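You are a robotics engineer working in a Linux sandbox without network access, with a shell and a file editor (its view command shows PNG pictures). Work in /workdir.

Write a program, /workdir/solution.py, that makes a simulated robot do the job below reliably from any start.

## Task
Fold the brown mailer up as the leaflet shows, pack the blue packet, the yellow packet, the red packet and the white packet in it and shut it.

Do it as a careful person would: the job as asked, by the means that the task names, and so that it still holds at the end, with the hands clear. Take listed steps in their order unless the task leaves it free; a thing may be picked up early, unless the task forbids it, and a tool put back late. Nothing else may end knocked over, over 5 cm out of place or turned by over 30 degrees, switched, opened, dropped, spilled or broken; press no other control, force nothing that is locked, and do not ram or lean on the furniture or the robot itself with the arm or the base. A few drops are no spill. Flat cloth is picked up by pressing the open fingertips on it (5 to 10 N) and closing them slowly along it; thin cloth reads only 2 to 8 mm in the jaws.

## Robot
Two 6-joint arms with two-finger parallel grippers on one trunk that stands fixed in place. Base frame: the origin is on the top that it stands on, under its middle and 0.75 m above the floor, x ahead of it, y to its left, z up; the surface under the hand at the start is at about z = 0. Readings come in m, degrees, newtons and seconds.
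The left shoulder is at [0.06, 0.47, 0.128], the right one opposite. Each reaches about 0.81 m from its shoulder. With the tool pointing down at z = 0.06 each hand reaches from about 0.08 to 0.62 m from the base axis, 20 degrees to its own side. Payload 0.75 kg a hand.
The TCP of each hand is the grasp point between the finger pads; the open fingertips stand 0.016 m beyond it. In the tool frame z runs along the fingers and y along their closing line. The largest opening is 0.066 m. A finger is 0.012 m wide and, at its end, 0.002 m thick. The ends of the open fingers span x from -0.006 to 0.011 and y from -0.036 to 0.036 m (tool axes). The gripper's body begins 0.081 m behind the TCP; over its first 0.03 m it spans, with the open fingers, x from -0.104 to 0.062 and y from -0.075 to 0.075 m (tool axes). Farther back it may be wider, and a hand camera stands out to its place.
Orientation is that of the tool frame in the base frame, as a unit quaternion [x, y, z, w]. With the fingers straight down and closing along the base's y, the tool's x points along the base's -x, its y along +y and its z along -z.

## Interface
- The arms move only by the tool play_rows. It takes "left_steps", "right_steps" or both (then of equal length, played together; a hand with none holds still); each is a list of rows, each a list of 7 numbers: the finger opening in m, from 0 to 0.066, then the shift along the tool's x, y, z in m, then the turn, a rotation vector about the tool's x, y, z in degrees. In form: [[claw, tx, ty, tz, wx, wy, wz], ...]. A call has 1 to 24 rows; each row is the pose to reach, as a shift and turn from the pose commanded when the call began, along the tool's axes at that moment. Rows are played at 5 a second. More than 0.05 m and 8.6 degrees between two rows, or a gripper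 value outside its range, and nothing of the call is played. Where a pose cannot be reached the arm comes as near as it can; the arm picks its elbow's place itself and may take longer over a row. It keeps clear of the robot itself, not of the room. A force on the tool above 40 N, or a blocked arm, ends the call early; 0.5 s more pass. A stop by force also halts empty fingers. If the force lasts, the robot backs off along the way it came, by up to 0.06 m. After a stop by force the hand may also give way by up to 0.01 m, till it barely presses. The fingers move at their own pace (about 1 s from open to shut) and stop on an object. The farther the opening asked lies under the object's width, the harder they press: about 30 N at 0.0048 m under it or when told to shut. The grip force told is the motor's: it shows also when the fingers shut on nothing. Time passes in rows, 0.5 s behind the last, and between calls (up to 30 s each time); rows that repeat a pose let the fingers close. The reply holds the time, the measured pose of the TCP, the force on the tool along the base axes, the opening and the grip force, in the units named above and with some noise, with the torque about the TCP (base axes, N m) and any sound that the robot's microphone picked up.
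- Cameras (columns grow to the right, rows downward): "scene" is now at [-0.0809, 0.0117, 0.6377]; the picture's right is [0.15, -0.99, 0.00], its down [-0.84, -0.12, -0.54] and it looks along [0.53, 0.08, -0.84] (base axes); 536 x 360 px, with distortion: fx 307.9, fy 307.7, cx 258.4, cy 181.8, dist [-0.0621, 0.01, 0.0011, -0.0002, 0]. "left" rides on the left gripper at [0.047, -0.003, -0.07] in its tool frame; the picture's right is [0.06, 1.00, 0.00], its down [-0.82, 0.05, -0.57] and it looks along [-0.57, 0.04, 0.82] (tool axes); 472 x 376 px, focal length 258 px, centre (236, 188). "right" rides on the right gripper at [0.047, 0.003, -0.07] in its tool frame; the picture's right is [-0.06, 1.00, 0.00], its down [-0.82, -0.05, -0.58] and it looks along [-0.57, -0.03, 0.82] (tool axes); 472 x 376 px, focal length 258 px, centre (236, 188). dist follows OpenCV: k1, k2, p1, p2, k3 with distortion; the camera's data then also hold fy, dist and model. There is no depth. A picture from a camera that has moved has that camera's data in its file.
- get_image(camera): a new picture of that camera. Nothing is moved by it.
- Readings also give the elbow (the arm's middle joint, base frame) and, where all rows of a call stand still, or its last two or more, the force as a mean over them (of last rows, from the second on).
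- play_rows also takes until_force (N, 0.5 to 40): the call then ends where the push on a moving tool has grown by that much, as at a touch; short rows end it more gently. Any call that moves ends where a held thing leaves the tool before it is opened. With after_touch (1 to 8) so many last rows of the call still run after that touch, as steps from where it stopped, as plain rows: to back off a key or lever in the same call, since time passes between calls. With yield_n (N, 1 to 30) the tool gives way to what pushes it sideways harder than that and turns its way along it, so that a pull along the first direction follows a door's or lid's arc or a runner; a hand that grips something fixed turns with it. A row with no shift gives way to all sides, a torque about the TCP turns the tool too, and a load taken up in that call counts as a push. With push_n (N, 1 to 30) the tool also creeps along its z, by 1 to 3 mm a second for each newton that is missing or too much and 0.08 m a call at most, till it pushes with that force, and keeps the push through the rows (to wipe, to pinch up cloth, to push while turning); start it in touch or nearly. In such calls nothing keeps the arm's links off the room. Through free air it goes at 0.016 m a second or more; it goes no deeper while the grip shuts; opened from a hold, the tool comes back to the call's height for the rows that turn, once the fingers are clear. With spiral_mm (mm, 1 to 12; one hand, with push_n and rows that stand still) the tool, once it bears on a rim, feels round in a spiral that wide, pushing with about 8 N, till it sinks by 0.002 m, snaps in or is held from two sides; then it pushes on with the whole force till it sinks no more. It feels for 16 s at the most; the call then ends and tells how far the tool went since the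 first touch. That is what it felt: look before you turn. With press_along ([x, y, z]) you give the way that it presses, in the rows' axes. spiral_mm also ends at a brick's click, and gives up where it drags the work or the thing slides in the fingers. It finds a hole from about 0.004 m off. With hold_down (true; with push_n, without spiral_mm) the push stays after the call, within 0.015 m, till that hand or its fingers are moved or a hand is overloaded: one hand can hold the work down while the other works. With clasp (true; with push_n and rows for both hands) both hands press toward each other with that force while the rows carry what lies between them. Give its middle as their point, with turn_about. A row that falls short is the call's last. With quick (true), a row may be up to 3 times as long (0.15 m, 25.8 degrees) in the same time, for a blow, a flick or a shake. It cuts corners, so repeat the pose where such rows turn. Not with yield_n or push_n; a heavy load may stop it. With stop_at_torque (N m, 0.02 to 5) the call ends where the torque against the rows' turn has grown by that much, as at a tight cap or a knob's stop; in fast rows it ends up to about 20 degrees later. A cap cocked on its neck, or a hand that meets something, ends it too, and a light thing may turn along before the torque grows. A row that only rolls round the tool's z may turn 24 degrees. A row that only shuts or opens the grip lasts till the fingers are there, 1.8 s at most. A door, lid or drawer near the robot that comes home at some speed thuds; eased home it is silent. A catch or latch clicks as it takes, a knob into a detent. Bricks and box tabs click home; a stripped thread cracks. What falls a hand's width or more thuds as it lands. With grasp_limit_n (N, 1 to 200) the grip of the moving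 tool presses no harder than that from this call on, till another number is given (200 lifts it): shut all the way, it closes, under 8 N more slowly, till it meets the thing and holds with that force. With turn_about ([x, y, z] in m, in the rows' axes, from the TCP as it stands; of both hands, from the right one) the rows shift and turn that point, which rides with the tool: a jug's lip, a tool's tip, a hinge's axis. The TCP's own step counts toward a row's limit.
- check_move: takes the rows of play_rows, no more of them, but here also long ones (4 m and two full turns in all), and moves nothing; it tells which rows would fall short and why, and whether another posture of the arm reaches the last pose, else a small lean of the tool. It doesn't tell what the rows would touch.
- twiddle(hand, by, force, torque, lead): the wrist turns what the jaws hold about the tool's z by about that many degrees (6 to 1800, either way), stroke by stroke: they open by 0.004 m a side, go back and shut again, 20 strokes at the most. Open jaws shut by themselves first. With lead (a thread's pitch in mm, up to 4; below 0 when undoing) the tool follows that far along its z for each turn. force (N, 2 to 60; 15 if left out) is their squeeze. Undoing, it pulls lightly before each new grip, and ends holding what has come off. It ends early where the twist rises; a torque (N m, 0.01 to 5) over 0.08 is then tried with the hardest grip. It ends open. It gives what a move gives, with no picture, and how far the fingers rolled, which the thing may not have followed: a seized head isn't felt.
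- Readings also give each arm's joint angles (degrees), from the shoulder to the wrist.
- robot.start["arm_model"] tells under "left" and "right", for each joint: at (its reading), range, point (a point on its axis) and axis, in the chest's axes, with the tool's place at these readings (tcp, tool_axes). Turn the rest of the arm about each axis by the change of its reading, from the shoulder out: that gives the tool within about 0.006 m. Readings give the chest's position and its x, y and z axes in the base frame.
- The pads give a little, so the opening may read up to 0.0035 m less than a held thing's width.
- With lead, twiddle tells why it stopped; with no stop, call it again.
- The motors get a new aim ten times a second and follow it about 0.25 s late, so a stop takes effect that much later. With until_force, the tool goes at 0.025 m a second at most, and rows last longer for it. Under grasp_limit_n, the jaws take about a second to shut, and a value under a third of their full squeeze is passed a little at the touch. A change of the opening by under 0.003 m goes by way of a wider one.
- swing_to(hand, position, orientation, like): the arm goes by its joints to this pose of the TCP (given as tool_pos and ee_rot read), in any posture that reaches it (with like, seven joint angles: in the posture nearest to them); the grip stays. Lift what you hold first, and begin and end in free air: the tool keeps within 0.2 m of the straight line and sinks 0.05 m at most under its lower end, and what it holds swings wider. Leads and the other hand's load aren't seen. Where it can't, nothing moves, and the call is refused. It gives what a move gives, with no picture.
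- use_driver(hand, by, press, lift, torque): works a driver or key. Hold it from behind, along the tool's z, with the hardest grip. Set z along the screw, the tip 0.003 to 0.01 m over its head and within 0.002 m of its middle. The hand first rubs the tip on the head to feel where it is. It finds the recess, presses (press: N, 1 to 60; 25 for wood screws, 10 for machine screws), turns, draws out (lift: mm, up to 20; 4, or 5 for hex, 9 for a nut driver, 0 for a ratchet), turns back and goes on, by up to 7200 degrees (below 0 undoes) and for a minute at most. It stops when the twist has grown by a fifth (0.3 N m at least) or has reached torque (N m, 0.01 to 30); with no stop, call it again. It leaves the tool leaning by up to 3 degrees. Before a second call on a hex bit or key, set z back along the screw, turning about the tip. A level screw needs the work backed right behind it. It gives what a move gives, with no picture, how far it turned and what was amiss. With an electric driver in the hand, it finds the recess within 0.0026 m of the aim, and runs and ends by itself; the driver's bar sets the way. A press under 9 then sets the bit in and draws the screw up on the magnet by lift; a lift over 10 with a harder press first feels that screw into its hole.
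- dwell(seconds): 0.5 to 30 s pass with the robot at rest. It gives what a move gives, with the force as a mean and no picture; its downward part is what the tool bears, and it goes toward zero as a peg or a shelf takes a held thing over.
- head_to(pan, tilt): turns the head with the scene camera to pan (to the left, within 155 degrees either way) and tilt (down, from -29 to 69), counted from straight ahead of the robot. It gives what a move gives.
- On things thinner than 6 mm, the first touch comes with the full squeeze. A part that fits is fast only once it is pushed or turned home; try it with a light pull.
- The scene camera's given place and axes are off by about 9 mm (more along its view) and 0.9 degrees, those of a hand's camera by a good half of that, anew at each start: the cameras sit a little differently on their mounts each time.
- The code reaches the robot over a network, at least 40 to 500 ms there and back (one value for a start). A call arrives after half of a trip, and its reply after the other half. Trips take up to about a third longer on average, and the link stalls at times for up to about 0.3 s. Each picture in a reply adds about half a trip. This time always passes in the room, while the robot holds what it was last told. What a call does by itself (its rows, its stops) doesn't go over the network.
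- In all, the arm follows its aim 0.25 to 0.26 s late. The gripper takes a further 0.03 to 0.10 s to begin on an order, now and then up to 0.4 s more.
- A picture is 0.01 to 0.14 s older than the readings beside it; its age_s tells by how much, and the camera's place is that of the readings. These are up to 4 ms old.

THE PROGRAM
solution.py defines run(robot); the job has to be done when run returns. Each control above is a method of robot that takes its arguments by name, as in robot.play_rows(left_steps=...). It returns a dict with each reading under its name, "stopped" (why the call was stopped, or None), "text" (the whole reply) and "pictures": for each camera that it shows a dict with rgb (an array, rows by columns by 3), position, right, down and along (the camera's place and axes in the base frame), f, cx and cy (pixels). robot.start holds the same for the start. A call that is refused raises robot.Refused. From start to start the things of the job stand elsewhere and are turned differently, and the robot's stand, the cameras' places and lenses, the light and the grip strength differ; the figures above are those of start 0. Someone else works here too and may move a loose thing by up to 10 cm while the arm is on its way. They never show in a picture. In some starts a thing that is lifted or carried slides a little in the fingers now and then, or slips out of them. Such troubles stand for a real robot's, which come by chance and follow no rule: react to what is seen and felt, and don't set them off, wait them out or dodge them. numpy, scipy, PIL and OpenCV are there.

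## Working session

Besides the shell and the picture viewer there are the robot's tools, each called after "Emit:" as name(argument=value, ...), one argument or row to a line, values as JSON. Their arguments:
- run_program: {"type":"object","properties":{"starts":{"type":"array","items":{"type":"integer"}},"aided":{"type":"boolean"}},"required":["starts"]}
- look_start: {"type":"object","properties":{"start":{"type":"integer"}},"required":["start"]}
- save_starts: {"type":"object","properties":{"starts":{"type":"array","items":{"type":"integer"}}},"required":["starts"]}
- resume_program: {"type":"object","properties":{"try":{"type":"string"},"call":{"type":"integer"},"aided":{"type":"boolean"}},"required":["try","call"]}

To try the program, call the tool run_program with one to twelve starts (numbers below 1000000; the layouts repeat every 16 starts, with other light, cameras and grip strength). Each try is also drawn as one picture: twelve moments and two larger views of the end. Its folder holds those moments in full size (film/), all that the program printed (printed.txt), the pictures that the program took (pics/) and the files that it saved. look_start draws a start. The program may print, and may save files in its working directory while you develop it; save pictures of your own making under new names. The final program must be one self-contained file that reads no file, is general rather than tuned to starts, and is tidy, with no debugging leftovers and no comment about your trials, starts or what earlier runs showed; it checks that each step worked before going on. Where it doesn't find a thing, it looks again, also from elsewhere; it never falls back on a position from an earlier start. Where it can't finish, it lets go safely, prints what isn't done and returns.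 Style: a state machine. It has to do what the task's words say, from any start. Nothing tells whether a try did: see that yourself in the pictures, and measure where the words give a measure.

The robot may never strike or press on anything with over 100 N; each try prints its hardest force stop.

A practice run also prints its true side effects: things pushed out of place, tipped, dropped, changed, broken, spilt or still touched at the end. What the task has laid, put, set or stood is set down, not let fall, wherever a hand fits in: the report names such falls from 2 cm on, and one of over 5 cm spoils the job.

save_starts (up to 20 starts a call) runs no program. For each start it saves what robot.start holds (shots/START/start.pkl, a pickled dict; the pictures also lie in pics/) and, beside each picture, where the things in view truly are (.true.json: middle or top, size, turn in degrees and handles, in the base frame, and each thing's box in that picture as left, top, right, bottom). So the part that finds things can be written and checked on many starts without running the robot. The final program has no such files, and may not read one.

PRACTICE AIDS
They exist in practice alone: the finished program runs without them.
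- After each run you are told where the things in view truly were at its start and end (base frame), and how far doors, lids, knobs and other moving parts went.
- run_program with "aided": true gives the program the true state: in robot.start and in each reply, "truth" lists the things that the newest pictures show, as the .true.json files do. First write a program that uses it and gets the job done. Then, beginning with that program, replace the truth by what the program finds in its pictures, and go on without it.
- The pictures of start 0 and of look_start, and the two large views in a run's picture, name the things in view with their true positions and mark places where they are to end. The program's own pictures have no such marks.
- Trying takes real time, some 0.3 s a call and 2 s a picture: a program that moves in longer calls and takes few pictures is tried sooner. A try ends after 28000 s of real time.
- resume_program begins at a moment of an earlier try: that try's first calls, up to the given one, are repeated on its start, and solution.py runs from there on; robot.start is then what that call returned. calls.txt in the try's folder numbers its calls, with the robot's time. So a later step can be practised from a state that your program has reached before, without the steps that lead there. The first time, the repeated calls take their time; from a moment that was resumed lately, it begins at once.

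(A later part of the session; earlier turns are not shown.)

```bash
cd /workdir && cat src/a_arm.py src/b_model.py
```

```text
import itertools
import re
from collections import Counter, namedtuple
from contextlib import suppress

import cv2
import numpy as np
from scipy.optimize import least_squares
from scipy.spatial.transform import Rotation

# ---------------------------------------------------------------- geometry
# Lengths are in mm and angles in degrees; a frame is a 4 x 4 matrix.

HANDS = ('left', 'right')
X, Y, Z = np.eye(3)


def sin(a):
    return np.sin(np.radians(a))


def cos(a):
    return np.cos(np.radians(a))


def heading(v):
    return float(np.degrees(np.arctan2(v[1], v[0])))


def wrap(a, period=360):
    return (a + period / 2) % period - period / 2


def unit(v):
    return v / (np.linalg.norm(v, axis=-1, keepdims=True) + 1e-12)


def frame(shift=(0, 0, 0), turn=(0, 0, 0)):
    T = np.eye(4)
    T[:3, :3] = cv2.Rodrigues(np.radians(np.array(turn, float)))[0]
    T[:3, 3] = shift
    return T


def rot(axis, angle):
    return frame(turn=axis * angle)


def flat(x, y, yaw):
    return frame((x, y, 0), Z * yaw)


def inv(T):
    return np.linalg.inv(T)


def at(T, points):
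    return np.asarray(points, float) @ T[:3, :3].T + T[:3, 3]


def turn_of(T):
    return Rotation.from_matrix(T[:3, :3]).as_rotvec(degrees=True)


def blend(A, B, t):
    T = A @ frame(turn=turn_of(inv(A) @ B) * t)
    T[:3, 3] = A[:3, 3] + (B[:3, 3] - A[:3, 3]) * t
    return T


# ---------------------------------------------------------------- arms

UPPER_ARM, FOREARM, WRIST_TO_TIP, TCP_TO_TIP, ELBOW_CRANK = 305.9, 300.0, 215.7, 16.0, 11.22
SHOULDER = {'left': np.array([60, 470, 128.]), 'right': np.array([60, -470, 128.])}
MIRROR = {'left': np.array([-1, 1, 1, -1, 1, -1]), 'right': np.ones(6)}
STIFFNESS = np.array([1150, 5000, 4500, 1300, 1800, 400.])  # N mm per degree
OPEN, SHUT = 66.0, 1.0

# A pose is that of the point midway between the fingertips; push is the force to exert there.
Step = namedtuple('Step', 'pose gap push', defaults=(None, (0, 0, 0)))


def links(hand, q):
    """Frames after each joint; the last one is that of the fingertips."""
    waist = frame(SHOULDER[hand], Z * q[0])
    upper = waist @ rot(Y, q[1] + ELBOW_CRANK)
    fore = upper @ frame(Z * UPPER_ARM, Y * (q[2] - ELBOW_CRANK - 90))
    roll = fore @ frame(X * FOREARM, X * q[3])
    pitch = roll @ rot(Y, q[4])
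    return waist, upper, fore, roll, pitch, pitch @ frame(X * WRIST_TO_TIP, X * q[5]) @ rot(Y, 90)


def forward(hand, q):
    return links(hand, q)[-1]


def inverse(hand, T):
    """Joint angles for a pose, elbow up and wrist bent down; None beyond reach."""
    w = at(T, -Z * WRIST_TO_TIP) - SHOULDER[hand]
    a, b, d = UPPER_ARM, FOREARM, np.linalg.norm(w)
    if d > a + b - 0.5:
        return None
    lean = np.arctan2(np.hypot(w[0], w[1]), w[2]) - np.arccos((a * a + d * d - b * b) / (2 * a * d))
    shoulder = np.degrees(lean) - ELBOW_CRANK
    elbow = 180 + ELBOW_CRANK - np.degrees(np.arccos((a * a + b * b - d * d) / (2 * a * b)))
    W = (rot(Z, heading(w)) @ rot(Y, shoulder + elbow - 90)).T @ T @ rot(Y, -90)
    wrist = np.arctan2(W[1, 0], -W[2, 0]), np.arccos(np.clip(W[0, 0], -1, 1)), np.arctan2(W[0, 1], W[0, 2])
    return np.array([heading(w), shoulder, elbow, *np.degrees(wrist)])


def joint_axes(hand, q):
    """Each joint's axis, and the fingertips' velocity per radian of it."""
    frames = links(hand, q)
    axes = np.array([F[:3, k] for F, k in zip(frames, (2, 1, 1, 0, 1, 2))])
    return axes, np.cross(axes, frames[-1][:3, 3] - [F[:3, 3] for F in frames])


def droop(hand, q, way):
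    """How far each joint rests from its aim, by gravity and by friction against the way it moves."""
    axes, _ = joint_axes(hand, q)
    tool = axes @ np.cross(axes[5], -Z)
    upper, fore = sin(q[1] + ELBOW_CRANK), cos(q[1] + q[2] - 90)
    rising = np.array([-.14, -.78 + .28 * upper + .87 * fore, -.49 + .58 * fore + .05 * tool[2],
                       -.18 + .51 * tool[3], -.23 + .17 * tool[4], -.24])
    falling = np.array([.14, .27 + 1.45 * upper + .8 * fore + .29 * tool[1], .03 + .98 * fore + .09 * tool[2],
                        .18 + .51 * tool[3], .23 + .17 * tool[4], .24])
    return (rising + falling) / 2 + way * (rising - falling) / 2


def rows_between(A, B, stride, twist):
    change = inv(A) @ B
    return int(max(np.linalg.norm(change[:3, 3]) / stride, np.linalg.norm(turn_of(change)) / twist)) + 1


class Trouble(Exception):
    """A step did not work out."""


class Arm:
    """One arm: its calibration, where it is, and the pose that the robot was last told."""

    def __init__(self, hand, reply):
        self.hand = hand
        self.load = None  # while it holds a packet: the pose at which it took it
        self.offsets, self.shift, self.mount_error = np.zeros(6), np.zeros(3), np.zeros(6)
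        self.read(reply)
        self.gap = min(self.width + 0.1, OPEN)
        self.mount = inv(self.reported) @ camera_frame(reply['pictures'][hand])
        self.resync()

    def read(self, reply):
        h = self.hand
        self.reported = frame(1000 * np.array(reply[h + '_tool_pos']),
                              Rotation.from_quat(reply[h + '_ee_rot']).as_rotvec(degrees=True)) @ frame(Z * TCP_TO_TIP)
        self.q = np.delete(reply[h + '_joint angles'], 2) * MIRROR[h]
        rest = self.reported[:3, 3] - forward(h, self.q)[:3, 3]
        self.q += np.degrees(np.linalg.pinv(joint_axes(h, self.q)[1].T) @ rest)
        self.force = np.array(reply.get(h + '_mean force', reply[h + '_force']))
        self.width = 1000 * reply[h + '_grip_width']

    def resync(self):
        self.told, self.way = self.reported, np.zeros(6)
        self.goal, self.goal_q, self.push = self.pose, self.q.copy(), np.zeros(3)

    def true_pose(self, q):
        return frame(self.shift) @ forward(self.hand, q + self.offsets)

    def joints_for(self, pose):
        q = inverse(self.hand, frame(-self.shift) @ pose)
        return None if q is None else q - self.offsets

    def reaches(self, pose):
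        q = self.joints_for(pose)
        return q is not None and np.all(q > [-170, -100, 32, -170, 12, -168]) and np.all(q < [170, 67, 174, 170, 122, 168])

    @property
    def pose(self):
        return self.true_pose(self.q)

    @property
    def tip(self):
        return self.pose[:3, 3]

    @property
    def camera(self):
        return self.pose @ self.mount @ frame(self.mount_error[:3], self.mount_error[3:])

    def calibrate(self, values):
        self.offsets, self.shift, self.mount_error = values[:6], values[6:9], values[9:]
        self.goal = self.true_pose(self.goal_q)

    def way_to(self, pose):
        """Poses on a straight line to the given one that turn the way the wrist can."""
        q = self.joints_for(pose)
        if q is None:
            raise Trouble(f'the {self.hand} hand cannot reach {np.round(pose[:3, 3])}')
        leans, rolls = [], []
        for T, joints in ((self.goal, self.goal_q), (pose, q)):
            leans.append(unit(np.cross(T[:3, 2], Z)) * np.degrees(np.arccos(np.clip(-T[2, 2], -1, 1))))
            near = joints[0] - joints[3] - joints[5]
            rolls.append(near + wrap(heading(-(frame(turn=-leans[-1]) @ T)[:3, 0]) - near))
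        return [frame(point, tilt) @ lean(roll, 0) for point, tilt, roll in
                zip(*(np.linspace(*ends, 4)[1:] for ends in ((self.goal[:3, 3], pose[:3, 3]), leans, rolls)))]

    def subdivide(self, steps, stride, twist):
        """The path through the steps, cut into rows."""
        rows, last = [], Step(self.goal, self.gap, self.push)
        for step in steps:
            step = step if isinstance(step, Step) else Step(step)
            pace = OPEN if step.pose is None or np.array_equal(step.pose, last.pose) else 14
            step = Step(last.pose if step.pose is None else step.pose,
                        last.gap if step.gap is None else step.gap, np.array(step.push, float))
            n = max(rows_between(last.pose, step.pose, stride, twist),
                    abs(step.gap - last.gap) / pace, np.linalg.norm(step.push - last.push) / 8)
            for t in np.linspace(0, 1, int(np.ceil(n)) + 1)[1:]:
                rows.append(Step(blend(last.pose, step.pose, t), last.gap + (step.gap - last.gap) * t,
                                 last.push + (step.push - last.push) * t))
            last = step
        return rows

    def aim(self, step):
        """The pose to tell the robot so that the fingertips truly get to the step."""
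        q = self.joints_for(step.pose)
        if q is None:
            raise Trouble(f'the {self.hand} hand cannot reach {np.round(step.pose[:3, 3])}')
        self.way = np.clip(self.way + (q - self.goal_q) / 0.1, -1, 1)
        self.goal, self.gap, self.push, self.goal_q = *step, q
        strain = joint_axes(self.hand, q)[1] @ step.push / STIFFNESS
        return forward(self.hand, q - droop(self.hand, q, self.way) + strain)

    def row(self, aim, gap):
        tcp = frame(-Z * TCP_TO_TIP)
        change = inv(self.told @ tcp) @ aim @ tcp
        return [float(v) for v in (np.clip(gap, 0, OPEN) / 1000, *change[:3, 3] / 1000, *turn_of(change))]


def camera_frame(picture):
    T = frame(1000 * np.array(picture['position']))
    T[:3, :3] = Rotation.from_matrix(np.column_stack([picture[k] for k in ('right', 'down', 'along')])).as_matrix()
    return T


class Rig:
    """The robot, driven in true fingertip poses."""

    def __init__(self, robot):
        self.robot = robot
        self.left, self.right = (Arm(h, robot.start) for h in HANDS)
        self.arms = {'left': self.left, 'right': self.right}
        self.head_error = np.zeros(6)
        self.heard = ''

    def take(self, reply):
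        for arm in self.arms.values():
            arm.read(reply)
        self.heard += reply['text']

    def swing(self, arm, pose=None):
        """Goes to the pose by the joints, which also ends any doubt about what the robot was told."""
        if pose is not None:
            arm.told = arm.aim(Step(pose, arm.gap, np.zeros(3)))
        self.take(self.robot.swing_to(hand=arm.hand, position=(at(arm.told, -Z * TCP_TO_TIP) / 1000).tolist(),
                                      orientation=Rotation.from_matrix(arm.told[:3, :3]).as_quat().tolist()))

    def move(self, arm, *steps, **options):
        return self.play({arm: steps}, **options)

    def play(self, paths, speed=130, twist=6.0, carrying=False, **options):
        """Moves the arms along their paths together."""
        steps = [arm.subdivide(path, speed / 5, twist) for arm, path in paths.items()]
        rows, last = [], [arm.told for arm in paths]
        for k in range(max(map(len, steps))):
            now = [path[min(k, len(path) - 1)] for path in steps]
            aims = [arm.aim(step) for arm, step in zip(paths, now)]
            parts = max(rows_between(a, b, 46, 8.4) for a, b in zip(last, aims))
            rows += [[(blend(a, b, (i + 1) / parts), step.gap) for a, b, step in zip(last, aims, now)] for i in range(parts)]
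            last = aims
        while rows:
            call = dict(zip(paths, zip(*rows[:24])))
            reply = self.robot.play_rows(**{arm.hand + '_steps': [arm.row(*r) for r in call[arm]] for arm in paths}, **options)
            self.take(reply)
            trouble = reply['stopped'] or 'out of reach' in reply['text'] and 'a pose was out of reach'
            slip = re.search(r'row (\d+).*left the tool', trouble or '')
            if trouble and (carrying or not slip):
                for arm in paths:
                    arm.resync()
                for arm in self.arms.values():
                    self.swing(arm, arm.pose if arm in paths else None)
                raise Trouble(trouble)
            done = min(int(slip[1]) if slip else 24, len(rows))
            for arm, (aim, _) in zip(paths, rows[done - 1]):
                arm.told = aim
            for arm in self.arms.values() if slip else ():
                self.swing(arm)
            rows = rows[done:]

    def look(self, camera):
        picture = self.robot.get_image(camera=camera)['pictures'][camera]
        if camera == 'scene':
            return View(picture, camera_frame(picture) @ frame(self.head_error[:3], self.head_error[3:]))
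        arm = self.arms[camera]
        return View(picture, arm.camera, arm)


def lean(azimuth, tilt, roll=0):
    """Fingers pointing down, then tilted toward the azimuth; with no roll they close along a level line."""
    return rot(Z, azimuth) @ rot(Y, 180 - tilt) @ rot(Z, roll)


def grip(point, turn, across=0):
    """The pose that has the point at the fingertips, so far along their closing line."""
    return frame(point) @ turn @ frame((-3, -across, 0))


# ---------------------------------------------------------------- the mailer
# Its frame: origin under the middle of the floor, x to the right wall, y to the lid.
# side is 1 for its right and -1 for its left; end is 1 for its back and -1 for its front.

CARD = 3.0
Panel = namedtuple('Panel', 'parent pivot axis outline')


def mailer_panels():
    def both(half):
        return half + [(-x, y) for x, y in half[::-1]]

    panels = {
        'floor': Panel(None, None, None, both([(108, -66.5), (108, 66.5)])),
        'front': Panel('floor', -66.5 * Y, -X, both([(4, -119), (9, -123), (11, -129.3), (104, -129.3), (104, -66.5)])),
        'back': Panel('floor', 66.5 * Y, X, both([(104, 66.5), (104, 129.4)])),
        'lid': Panel('back', 129.4 * Y, X, both([(96.8, 129.4), (96.8, 259)])),
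        'flap': Panel('lid', 259 * Y, X, both([(93, 259), (93, 298), (87.7, 310.7), (75, 316)]))}
    ear = [(104.7, 69.5), (167.5, 73), (167.5, 114), (143, 126), (104.7, 128)]
    for side in (1, -1):
        for name, parent, outline in (
                ('front ear', 'front', [(x, -y) for x, y in ear]), ('back ear', 'back', ear),
                ('outer', 'floor', [(108, -67.5), (171, -67.5), (171, 67.5), (108, 67.5)]),
                ('top', ('outer', side), [(171, -64.2), (177.7, -64), (177.7, 64), (171, 64.2)]),
                ('inner', ('top', side), [(177.7, -64), (239, -61.3), (239, 61.3), (177.7, 64)]),
                ('wing', 'lid', [(96.8, 134), (114, 140), (132, 156), (152, 188), (152, 235), (96.8, 252.5)])):
            panels[name, side] = Panel(parent, side * outline[0][0] * X, -side * Y, [(side * x, y) for x, y in outline])
    return panels


PANELS = mailer_panels()


def panel_frames(box, angles):
    """For each panel, the frame that takes its points in the flat blank to where they are."""
    frames = {'floor': box}
    for name, panel in list(PANELS.items())[1:]:
        pivot = panel.pivot + Z * CARD / 2
        frames[name] = frames[panel.parent] @ frame(pivot, panel.axis * angles.get(name, 0)) @ frame(-pivot)
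    return frames
```

```bash
cd /workdir && cat src/bb_view.py src/bc_track.py src/bd_table.py
```

```text
# ---------------------------------------------------------------- pictures

def sample(image, pixels):
    p = np.float32(pixels).reshape(len(pixels), -1, 2)
    if not len(p):
        return np.zeros(pixels.shape[:-1] + image.shape[2:])
    values = cv2.remap(np.float32(image), p[..., 0], p[..., 1], cv2.INTER_LINEAR)
    return values.reshape(pixels.shape[:-1] + image.shape[2:])


class View:
    """A picture, the frame of its camera, and which of its pixels show card and which the mat."""

    def __init__(self, picture, camera, arm=None):
        self.picture, self.camera, self.arm = picture, camera, arm
        self.q = arm.q.copy() if arm else None
        self.rgb = np.float32(picture['rgb'])
        r, g, b = cv2.GaussianBlur(self.rgb, (0, 0), 1.0).transpose(2, 0, 1)
        self.card = np.float32((r > g) & (g > 1.1 * b) & (r > 50) & (r < 1.6 * g) & (b > 0.35 * r) & (r > 1.3 * b))
        self.mat = np.float32((g > 1.3 * r + 3) & (g > 0.85 * b))
        self.pale = np.float32((b > 95) & (r < 1.25 * b))

    def project(self, points, camera=None):
        p = self.picture
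        local = at(inv(self.camera if camera is None else camera), points)
        x, y = (np.clip(local[..., k] / np.maximum(local[..., 2], 1), -3, 3) for k in (0, 1))
        if 'dist' in p:
            k1, k2, p1, p2, k3 = p['dist']
            r = x * x + y * y
            x, y = x * k + 2 * p1 * x * y + p2 * (r + 2 * x * x), y * k + p1 * (r + 2 * y * y) + 2 * p2 * x * y
        return np.stack([x * p['f'] + p['cx'] - .5, y * p.get('fy', p['f']) + p['cy'] - .5], -1)

    def inside(self, pixels, margin=2):
        return np.all((pixels >= margin) & (pixels <= np.array(self.rgb.shape[1::-1]) - 1 - margin), axis=-1)

    def normals(self, points, tangents, outward):
        """Pixels of points on edges, and the edges' outward normals in the picture."""
        pixels = self.project(points)
        n = unit((self.project(points + .1 * tangents) - pixels)[:, ::-1] * [1, -1])
        return pixels, n * np.sign(np.sum((self.project(points + .1 * outward) - pixels) * n, 1))[:, None]


# Points of a model, the pixels at which their edges were found, and those edges' normals.
Match = namedtuple('Match', 'points pixels normals')


def misfit(view, match, camera):
    return np.sum((view.project(match.points, camera) - match.pixels) * match.normals, 1)


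def along_edges(corners, spacing=5.0, inset=2.5):
    """Points along a chain of corners, and the chain's direction at each."""
    points, tangents = [], []
    corners = np.array(corners, float)
    for a, b in zip(corners, corners[1:]):
        length = np.linalg.norm(b - a)
        if length > 3 * inset:
            for t in np.linspace(inset, length - inset, max(2, int(length / spacing))):
                points.append(a + unit(b - a) * t)
                tangents.append(unit(b - a))
    return np.array(points), np.array(tangents)


# ---------------------------------------------------------------- the flat blank
# Its frame: origin under the middle of the floor, x to the right wall, y to the lid.

RIGHT_OUTLINE = (
    [(0, -118.3), (7.8, -121.5), (11, -129.3), (104, -129.3)],
    [(106, -127.7), (143, -125.7), (167.5, -113.5), (167.5, -73)],
    [(173, -64.2), (239, -61.3), (239, -48), (242, -46), (242, -24.5), (239, -22.5), (239, 22.5),
     (242, 24.5), (242, 46), (239, 48), (239, 61.3), (173, 64.2)],
    [(167.5, 73), (167.5, 114), (143, 126.3), (110, 128.5)],
    [(104, 135.7), (114, 140), (124, 147), (132, 156), (140, 167), (152, 188), (152, 235), (98.5, 252)],
    [(93, 261), (93, 298), (87.7, 310.7), (75, 316), (0, 316)])


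def blank_edges():
    chains = [[(x, y, 0) for x, y in c] for c in RIGHT_OUTLINE] + [[(-x, y, 0) for x, y in c[::-1]] for c in RIGHT_OUTLINE]
    points, tangents = (np.vstack(part) for part in zip(*map(along_edges, chains)))
    return points, tangents, np.cross(tangents, Z)


EDGE_POINTS, EDGE_TANGENTS, EDGE_OUTWARD = blank_edges()


def outline_score(view, places, band, camera=None, shifts=np.zeros((1, 2))):
    """For each place or pixel shift: how much of the outline has card within it and mat without."""
    card = cv2.GaussianBlur(view.card - view.mat, (0, 0), 2)
    inner, outer = (sample(card, view.project(np.array([at(P, (EDGE_POINTS + side * band * EDGE_OUTWARD)[::2]) for P in places]), camera)
                           + shifts[:, None]) for side in (-1, 1))
    return np.mean(np.maximum(inner, 0) * np.maximum(-outer, 0) + np.minimum(inner, 0) - np.maximum(outer, 0), 1)


def find_blank(view):
    """Rough frame of the flat blank in a scene picture, or None."""
    cell, half = 8.0, 44
    xs, ys = np.arange(-400, 860, cell), np.arange(-600, 1000, cell)
    ground = np.stack(np.meshgrid(xs, ys, [CARD], indexing='ij'), -1)[:, :, 0]
    plan = sample(view.card - view.mat, view.project(ground))
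    right = np.vstack(RIGHT_OUTLINE)
    polygon = np.vstack([right, right[::-1] * [-1, 1]])
    best = (0, None)
    for yaw in range(0, 360, 3):
        shape = np.zeros((2 * half + 1,) * 2, np.float32)
        cv2.fillPoly(shape, [np.int32((polygon @ rot(Z, yaw)[:2, :2].T / cell + half)[:, ::-1] * 16)], 1, shift=4)
        scores = cv2.matchTemplate(plan, 2 * shape - cv2.dilate(shape, np.ones((7, 7))), cv2.TM_CCORR) / shape.sum()
        i, j = np.unravel_index(scores.argmax(), scores.shape)
        if scores[i, j] > best[0]:
            best = scores[i, j], flat(xs[i + half], ys[j + half], yaw)
    return best[1] if best[0] > 0.6 else None


def match_outline(view, place, search=0):
    """Finds the flat blank's outline in a picture, up to search pixels from where it is expected."""
    local = View(view.picture, inv(place) @ view.camera)
    if search:
        shifts = np.array(list(itertools.product(np.arange(-search, search + 1, 4.0), repeat=2)))
        rolled = [local.camera @ rot(Z, roll) for roll in (-6, -3, 0, 3, 6)]
        scores = np.array([outline_score(local, [np.eye(4)], 7, camera, shifts) for camera in rolled])
        k, j = np.unravel_index(scores.argmax(), scores.shape)
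        seen = EDGE_POINTS[local.inside(local.project(EDGE_POINTS, rolled[k]) + shifts[j])]
        wanted = local.project(seen, rolled[k]) + shifts[j]
        fit = least_squares(lambda a: np.r_[(local.project(seen, rolled[k] @ frame(a[:3], a[3:])) - wanted).ravel(), a[:3]], np.zeros(6))
        local.camera = rolled[k] @ frame(fit.x[:3], fit.x[3:])
    red = cv2.GaussianBlur(view.rgb[..., 0], (0, 0), 0.7)
    for reach in (20, 12, 6, 4, 3):
        facing = np.sum((local.camera[:3, 3] - EDGE_POINTS) * EDGE_OUTWARD, 1) > 0
        points = EDGE_POINTS + np.outer(np.where(facing, CARD / 2, CARD), Z)
        pixels, normals = local.normals(points, EDGE_TANGENTS, EDGE_OUTWARD)
        n = normals[:, None]
        line = pixels[:, None] + np.arange(-reach, reach + .1, .25)[:, None] * n
        drop = (sample(red, line - n) - sample(red, line + n)) * view.inside(line)
        drop *= (sample(view.card, line - 4 * n) > .5) * (sample(view.mat, line + 5 * n) > .5)
        found = drop.max(1) > 12
        if found.sum() < 40:
            return None
        match = Match(points[found], line[np.arange(len(line)), drop.argmax(1)][found], normals[found])
        fit = least_squares(lambda a: np.r_[misfit(view, match, local.camera @ frame(a[:3], a[3:])), a * reach * .04],
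                            np.zeros(6), loss='cauchy', f_scale=reach / 6)
        local.camera = local.camera @ frame(fit.x[:3], fit.x[3:])
    good = np.abs(misfit(view, match, local.camera)) < 1.5
    return Match(*(part[good] for part in match)) if good.mean() > 0.75 else None


# ---------------------------------------------------------------- calibration

FINGER_OUTLINE = [(13, 41.5, -20), (8.4, 34, 0), (8.4, 33, 0), (-1.8, 33, 0), (-8.5, 34.2, -30)]
ARM_SPREAD = np.r_[1.5, 1, 1, 3, 3, 3, 1.5, 1.5, 1.5, 4, 4, 8, .5, .5, .5]
HEAD_SPREAD = np.r_[5, 5, 15, .8, .8, .8]


def match_fingers(views, mount, width):
    """Finds the open fingers' ends, which stand still through all pictures of a hand camera."""
    view = View(views[0].picture, mount)
    light = np.mean([np.log(v.rgb.max(2) + np.ptp(v.rgb, axis=2) + 10) for v in views], 0)
    points, tangents = along_edges(FINGER_OUTLINE + Y * (width - OPEN) / 2, 1.2, 1.5)
    points, tangents = (np.vstack([part, part * [1, -1, 1]]) for part in (points, tangents))
    middle = np.outer(np.sign(points[:, 1]), [0, 35, 0]) - 5 * Z
    pixels, normals = view.normals(points, tangents, unit(points - middle))
    shifts = np.array(list(itertools.product(np.arange(-14, 14.1, .7), np.arange(-14, 14.1, .7), np.arange(-15, 15.1, 2.5))))
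    soft = cv2.GaussianBlur(light, (0, 0), 1.5)
    tried = view.project(points - shifts[:, None] @ mount[:3, :3].T)
    rise = np.clip(sample(soft, tried + 3 * normals) - sample(soft, tried - 3 * normals), -.6, .6)
    n = normals[:, None]
    line = tried[rise.sum(1).argmax()][:, None] + np.arange(-5, 5.1, .25)[:, None] * n
    sharp = cv2.GaussianBlur(np.exp(light), (0, 0), 0.8)
    rise = sample(sharp, line + n) - sample(sharp, line - n)
    return Match(points, line[np.arange(len(line)), rise.argmax(1)], normals)


class Survey:
    """Fits the arms' joint offsets, the cameras' mounts and the blank's places to all pictures of it."""

    def __init__(self, rig):
        self.rig, self.places, self.sightings, self.fingers = rig, [], [], {}

    @property
    def place(self):
        return flat(*self.places[-1])

    def new_place(self, place):
        self.places.append(np.array([*place[:2, 3], heading(place[:3, 0])]))

    def add(self, view, search=0):
        match = match_outline(view, self.place, search)
        if match:
            self.sightings.append((view, len(self.places) - 1, match))
        return match is not None

    def count(self, arm):
        return sum(view.arm is arm for view, _, _ in self.sightings)

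    def solve(self):
        rig = self.rig

        def split(a):
            return dict(zip(HANDS, (a[:15], a[15:30]))), a[30:36], a[36:].reshape(-1, 3)

        def errors(a):
            arms, head, places = split(a)
            mounts = {h: rig.arms[h].mount @ frame(v[9:12], v[12:]) for h, v in arms.items()}
            parts = [misfit(view, match, mounts[h]) for h, (view, match) in self.fingers.items()]
            for view, k, match in self.sightings:
                if view.arm:
                    h = view.arm.hand
                    camera = frame(arms[h][6:9]) @ forward(h, view.q + arms[h][:6]) @ mounts[h]
                else:
                    camera = camera_frame(view.picture) @ frame(head[:3], head[3:])
                parts.append(misfit(view, match, inv(flat(*places[k])) @ camera))
            e = np.concatenate(parts)
            return np.r_[e / (1 + e * e / 4) ** .25 / 3, arms['left'] / ARM_SPREAD, arms['right'] / ARM_SPREAD, head / HEAD_SPREAD]

        start = np.concatenate([np.r_[arm.offsets, arm.shift, arm.mount_error] for arm in rig.arms.values()] + [rig.head_error] + self.places)
        fit = least_squares(errors, start, method='lm', max_nfev=15 * len(start))
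        arms, rig.head_error, places = split(fit.x)
        self.places = list(places)
        for h, values in arms.items():
            rig.arms[h].calibrate(values)
        return 3 * np.median(np.abs(fit.fun))


# ---------------------------------------------------------------- the mailer while it is folded

CREASES = list(PANELS)[1:]
CLOSED_EDGES = {'floor': (0, 1, 2, 3), 'back': (1, 3), 'lid': (0, 1, 2, 3), 'outer': (1, 3), 'top': (0, 1, 2, 3)}


def kind(name):
    return name if isinstance(name, str) else name[0]


def panel_edges():
    """Points round all panels: the panel's number, place, direction, outward normal, and whether the card is cut there."""
    rows = []
    for number, (name, panel) in enumerate(PANELS.items()):
        corners = np.array([(x, y, CARD / 2) for x, y in panel.outline])
        sense = np.sign(cv2.contourArea(np.float32(panel.outline), oriented=True))
        for k, ends in enumerate(zip(corners, np.roll(corners, -1, 0))):
            cut = k not in CLOSED_EDGES.get(kind(name), (4,) if name == 'front' else (len(corners) - 1,))
            rows += [(number, p, t, sense * np.cross(t, Z), cut and abs(p[0]) != 104) for p, t in zip(*along_edges(ends))]
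    return [np.array(column) for column in zip(*rows)]


def panel_bounds():
    """Each panel as the space between lines in 16 directions."""
    directions = np.array([(cos(a), sin(a)) for a in np.arange(0, 360, 22.5)])
    return directions, np.array([(panel.outline @ directions.T).max(0) for panel in PANELS.values()])


RIM_PANEL, RIM_POINTS, RIM_TANGENTS, RIM_OUTWARD, RIM_CUT = panel_edges()
BOUND_DIRECTIONS, BOUNDS = panel_bounds()


def state_frames(state):
    return np.array(list(panel_frames(flat(*state[:3]), dict(zip(CREASES, state[3:]))).values()))


def placed(frames, points):
    return np.einsum('nij,nj->ni', frames[:, :3, :3], points) + frames[:, :3, 3]


def crossings(frames, eye, points):
    """Where the sight lines to the points meet each panel: 1 is at the point, infinity nowhere."""
    back = inv(frames)
    start = (back[:, :3, :3] @ eye + back[:, :3, 3])[:, None]
    rays = (points - eye) @ back[:, :3, :3].transpose(0, 2, 1)
    t = (CARD / 2 - start[..., 2]) / (rays[..., 2] + 1e-9)
    hits = start[..., :2] + t[..., None] * rays[..., :2]
    return np.where(np.all(hits @ BOUND_DIRECTIONS.T <= BOUNDS[:, None], -1), t, np.inf)


class Sight:
    """Compares a scene picture with states of the mailer: x, y, yaw and the angles of its creases.

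    The evidence is its outline against the background and, where card lies before card, the flutes in cut edges."""

    def __init__(self, view, hidden):
        self.view = view
        self.shown = np.array([name not in hidden for name in PANELS])[RIM_PANEL]
        self.tone = cv2.GaussianBlur(view.card - np.maximum(view.mat, view.pale), (0, 0), 1)
        self.warmth = cv2.GaussianBlur(view.rgb[..., 0] - view.rgb[..., 2], (0, 0), 0.7)
        light = np.log(view.rgb[..., :2].sum(2) + 30)
        detail = np.abs(cv2.GaussianBlur(light, (0, 0), 0.6) - cv2.GaussianBlur(light, (0, 0), 1.4))
        within = cv2.erode(cv2.morphologyEx(view.card, cv2.MORPH_CLOSE, np.ones((5, 5))), np.ones((5, 5)))
        detail = cv2.GaussianBlur(detail, (0, 0), 1.0)
        self.detail = detail / np.median(detail[within > 0]) * within
        self.flutes = np.clip((self.detail - 4) / 3, -1, 1) * within

    def edges(self, state):
        """Model points, their pixels and normals, and which of them are outline and which inner cut edges."""
        view, frames = self.view, state_frames(state)
        own, eye = frames[RIM_PANEL], view.camera[:3, 3]
        points = placed(own, RIM_POINTS)
        aside = unit(np.cross(placed(own, RIM_POINTS + RIM_TANGENTS) - points, points - eye))
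        outward = placed(own, RIM_POINTS + RIM_OUTWARD) - points
        aside *= np.where(np.sum(aside * outward, 1) < 0, -1, 1)[:, None]
        local = RIM_POINTS + np.outer(np.sign(np.sum(aside * own[:, :3, 2], 1)), Z * CARD / 2)
        others = np.arange(len(frames))[:, None] != RIM_PANEL
        outline = self.shown.copy()
        for gap in (6, 3, 0.3):
            covered = np.isfinite(crossings(frames, eye, (placed(own, local) + gap * aside)[outline]))
            outline[outline] = ~(covered & others[:, outline]).any(0)
        inner = self.shown & RIM_CUT & ~outline & (np.sum(outward * unit(eye - points), 1) > 0.3)
        inner[inner] = (crossings(frames, eye, points[inner]) > 0.995).all(0)
        local[inner] = RIM_POINTS[inner]
        points = placed(own, local)
        pixels = view.project(points)
        return local, pixels, unit(view.project(points + aside) - pixels), outline, inner

    def score(self, state, shifts=np.zeros((1, 2))):
        _, pixels, normals, outline, inner = self.edges(state)
        within, without = (sample(self.tone, (pixels + side * 2.2 * normals)[outline] + shifts[:, None]) for side in (-1, 1))
        fits = np.maximum(within, 0) * np.maximum(-without, 0) + np.minimum(within, 0) - np.maximum(without, 0)
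        return fits.sum(1) + (sample(self.flutes, pixels + shifts[:, None]) * inner).sum(1)

    def search_place(self, state, reach):
        shifts = np.array(list(itertools.product(np.arange(-reach, reach + 1, 2.0), repeat=2)))
        turned = [np.r_[state[:2], state[2] + turn, state[3:]] for turn in np.arange(-reach, reach + 1, 4) / 2]
        scores = np.array([self.score(s, shifts) for s in turned])
        k, j = np.unravel_index(scores.argmax(), scores.shape)
        middle = np.r_[state[:2], 50]
        scale = self.view.project(middle + np.array([X, Y])) - self.view.project(middle)
        return np.r_[state[:2] + shifts[j] @ np.linalg.inv(scale), turned[k][2:]]

    def search_angle(self, state, name, angles):
        """Takes another angle for the crease only if that fits clearly better."""
        k = 3 + CREASES.index(name)
        tried = [np.r_[state[:k], a, state[k + 1:]] for a in np.r_[state[k], angles]]
        return max(tried, key=lambda s: self.score(s)[0] - min(abs(s[k] - state[k]) / 5, 4))

    def refine(self, state, spread):
        prior = state
        for reach in (6, 3, 2):
            local, pixels, normals, outline, inner = self.edges(state)
            n = normals[:, None]
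            line = pixels[:, None] + np.arange(-reach, reach + .1, .25)[:, None] * n
            drop = sample(self.warmth, line - n) - sample(self.warmth, line + n)
            drop *= (sample(self.tone, line - 2.5 * n) > .3) * (sample(self.tone, line + 3 * n) < -.5) * outline[:, None]
            detail = sample(self.detail, line)
            strength = drop / 3 + detail * (inner & (detail.min(1) > 0))[:, None]
            found = strength.max(1) > 4
            targets = line[np.arange(len(line)), strength.argmax(1)][found]
            weights = np.where(outline, 1, 0.4)[found]

            def errors(s):
                e = np.sum((self.view.project(placed(state_frames(s)[RIM_PANEL[found]], local[found])) - targets) * normals[found], 1)
                return np.r_[weights * e / np.sqrt(1 + (e / reach * 3) ** 2), (s - prior) / spread]

            state = least_squares(errors, state, method='lm', max_nfev=4 * len(state), ftol=1e-3).x
        return state


LOCKED = {'front ear': 89.6, 'back ear': 89.6, 'outer': 89.6, 'top': 85, 'inner': 95}


class Mailer:
    """Where the mailer is and how far it is folded, kept up to date from scene pictures."""

    def __init__(self, rig, place):
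        self.rig, self.box = rig, place
        self.angles, self.fixed = dict.fromkeys(CREASES, 0.0), set()

    @property
    def hinge(self):
        return lid_frame(self.angles['back'], self.angles['lid'])

    def lock(self, side):
        angles = {'front': 86, **{(part, side): angle for part, angle in LOCKED.items()}}
        self.angles.update(angles)
        self.fixed.update(angles)

    def look(self, expected=(), view=None):
        """Measures the mailer anew. Creases with an expected angle have been worked on and may be anywhere."""
        self.angles.update(expected)
        sight = Sight(view or self.rig.look('scene'), [name for name in self.fixed if kind(name) in ('front ear', 'back ear', 'inner')])
        before = np.r_[self.box[:2, 3], heading(self.box[:3, 0]), list(self.angles.values())]
        best = (-np.inf, before)
        for reach, names, enough in ((8, list(expected), 130), (40, [name for name in CREASES if name not in self.fixed], 60)):
            state = before
            for _ in range(2):
                state = sight.search_place(state, reach)
                for name in names:
                    state = sight.search_angle(state, name, np.arange(-20, 112, 3 if name in ('back', 'lid') else 6))
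                state = sight.search_angle(state, 'back', state[3 + CREASES.index('back')] + np.arange(-16, 17, 2))
            spread = [0.1 if name in self.fixed else 4 if abs(a) > 8 or name in expected else 0.4 for name, a in zip(CREASES, state[3:])]
            state = sight.refine(state, np.r_[30, 30, 10, spread])
            best = max(best, (sight.score(state)[0], state), key=lambda entry: entry[0])
            if best[0] > enough:
                self.box, self.angles = flat(*best[1][:3]), dict(zip(CREASES, best[1][3:]))
                self.quality = best[0]
                return self.box
        raise Trouble('the mailer cannot be made out')


# ---------------------------------------------------------------- the table

COLOURS = ('blue', 'yellow', 'red', 'white')
PACKET, LABEL = np.array([65, 42, 16.]), np.array([59, 36, 16.])
CELL = 3.0
GROUND = np.stack(np.meshgrid(np.arange(-30, 720, CELL), np.arange(-390, 720, CELL), [0.], indexing='ij'), -1)[:, :, 0]


def plan_of(view, image, height=0):
    """The image as it would look from straight above if all in it lay at that height."""
    points = GROUND + Z * height
    ahead = unit(points - view.camera[:3, 3]) @ view.camera[:3, 2] > 0.6
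    return sample(image, view.project(points)) * ahead


def cell_of(point):
    return tuple(np.clip(np.int32(np.round((point[:2] - GROUND[0, 0, :2]) / CELL)), 0, np.array(GROUND.shape[:2]) - 1))


def rectangle(size):
    return np.array([(1, -1, 2), (1, 1, 2), (-1, 1, 2), (-1, -1, 2), (1, -1, 2)]) * size / 2


def grown(mask, distance):
    return cv2.distanceTransform(np.uint8(~mask), cv2.DIST_L2, 5) * CELL <= distance


def packet_colour(view, place):
    """The colour of the rim and the sides, judged against the white of the label."""
    def colours(*sizes):
        return sample(view.rgb, view.project(at(place, np.vstack([along_edges(rectangle(size), 2)[0] for size in sizes])))) + 8

    r, g, b = (colours(PACKET - (2, 2, 0), PACKET - (0, 0, 7)) / np.percentile(colours(LABEL - (14, 14, 0)), 75, axis=0)).T
    tints = {'blue': b - np.maximum(r, g), 'red': r - 1.2 * g, 'yellow': g - np.abs(r - g) - 1.1 * b}
    strengths = {'white': 0.05, **{colour: np.percentile(tint, 75) for colour, tint in tints.items()}}
    return max(strengths, key=strengths.get)


def fit_packet(view, place, colour):
    """Fits the edges of the label, or of all of the white packet. Returns the place and how well it fits, up to 1."""
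    points, tangents = along_edges(rectangle(PACKET if colour == 'white' else LABEL), 3, 4)
    outward = np.cross(tangents, Z)
    if colour == 'white':
        points[np.sum((at(inv(place), view.camera[:3, 3]) - points) * outward, 1) > 0, 2] = 0
    light = np.log(cv2.morphologyEx(cv2.GaussianBlur(view.rgb.min(2), (0, 0), 0.6), cv2.MORPH_CLOSE, np.ones((3, 3))) + 30)
    scale = view.picture['f'] / np.linalg.norm(view.camera[:3, 3] - place[:3, 3])
    for reach in np.array([8, 4, 3]) * scale + 1:
        pixels, normals = view.normals(at(place, points), tangents @ place[:3, :3].T, outward @ place[:3, :3].T)
        n = normals[:, None]
        line = pixels[:, None] + np.linspace(-reach, reach, 41)[:, None] * n
        drop = sample(light, line - max(scale, .7) * n) - sample(light, line + max(scale, .7) * n)
        found = drop.max(1) > 0.13
        if found.mean() < 0.5:
            return place, 0
        match = Match(points[found], line[np.arange(len(line)), drop.argmax(1)][found], normals[found])
        fit = least_squares(lambda a: np.r_[misfit(view, match, inv(place @ flat(*a[:3])) @ view.camera) + a[3], a / (30, 30, 30, 2)],
                            np.zeros(4), loss='cauchy', f_scale=reach / 4)
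        place = place @ flat(*fit.x[:3])
    oversize = max(abs(fit.x[3] - 0.5) - 0.6 - scale, 0) / scale
    return place, np.sum(np.abs(fit.fun[:-4]) < 1.2 * scale + .3) / len(points) - oversize / 5


def find_packets(view):
    """The places of the packets in view, by colour."""
    rgb = cv2.GaussianBlur(view.rgb, (0, 0), 0.7)
    white = np.float32((rgb.min(2) > 75) & (rgb.min(2) > 0.66 * rgb.max(2)))
    plan = cv2.morphologyEx(plan_of(view, white, PACKET[2]), cv2.MORPH_CLOSE, np.ones((5, 5)))
    around, yaws, scores = GROUND[:41, :41] - GROUND[20, 20], np.arange(0, 180, 10), []
    for yaw in yaws:
        beyond = (np.abs(at(rot(Z, -yaw), around)) - LABEL / 2)[..., :2].max(2)
        label, ring = beyond < -1, (beyond > 4) & (beyond < 16)
        scores.append(cv2.filter2D(plan, -1, np.float32(label / label.sum() - ring / ring.sum())))
    scores, found = np.array(scores), []
    while scores.max() > 0.4 and len(found) < 16:
        k, i, j = np.unravel_index(scores.argmax(), scores.shape)
        place = flat(*GROUND[i, j, :2], yaws[k])
        colour = packet_colour(view, fit_packet(view, place, None)[0])
        place, share = max((fit_packet(view, place @ rot(Z, turn), colour) for turn in (0, -20, 20, 90)), key=lambda fit: fit[1])
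        found.append((share, colour, place))
        scores[:, np.linalg.norm(GROUND - GROUND[i, j], axis=2) < 38] = 0
    DEBUG[:] = found
    return {colour: place for share, colour, place in sorted(found, key=lambda entry: entry[0]) if share > 0.77}
DEBUG = []

LEAFLET = np.array([420, 193, 265.])


class Room:
    """What the hands must keep off: the wall behind the table, the leaflet's stand and the robot's own pole."""

    def __init__(self, view):
        mat = plan_of(view, view.mat)
        self.wall = np.percentile(np.max(GROUND[..., 0] * (mat > .5), 0), 85) + 8
        tone = cv2.GaussianBlur(view.pale - view.mat, (0, 0), 1.5)
        points, tangents = along_edges(np.array([(-.5, -.25, .5), (-.5, -.5, 0), (.2, -.5, 0)]) * LEAFLET, 12)
        outward = np.cross(tangents, unit(np.array([0, -LEAFLET[2], LEAFLET[1] / 2])))
        spots, best = np.array(list(itertools.product(range(400, 650, 5), range(-250, 100, 5), [0])))[:, None], -np.inf
        for yaw in range(-110, -69, 2):
            within, without = (sample(tone, view.project(at(rot(Z, yaw), points + band * outward) + spots)) for band in (-7, 7))
            scores = np.minimum(within, -without).mean(1)
            if scores.max() > best:
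                best, self.leaflet = scores.max(), frame(spots[scores.argmax(), 0], Z * yaw)

    def clearance(self, points):
        u, v, z = np.abs(at(inv(self.leaflet), points)).T
        leaflet = np.maximum(u - LEAFLET[0] / 2, v - LEAFLET[1] / 2 * (1 - z / LEAFLET[2]))
        return min(leaflet.min(), self.wall - points[:, 0].max(), np.hypot(*points[:, :2].T).min() - 42)
```

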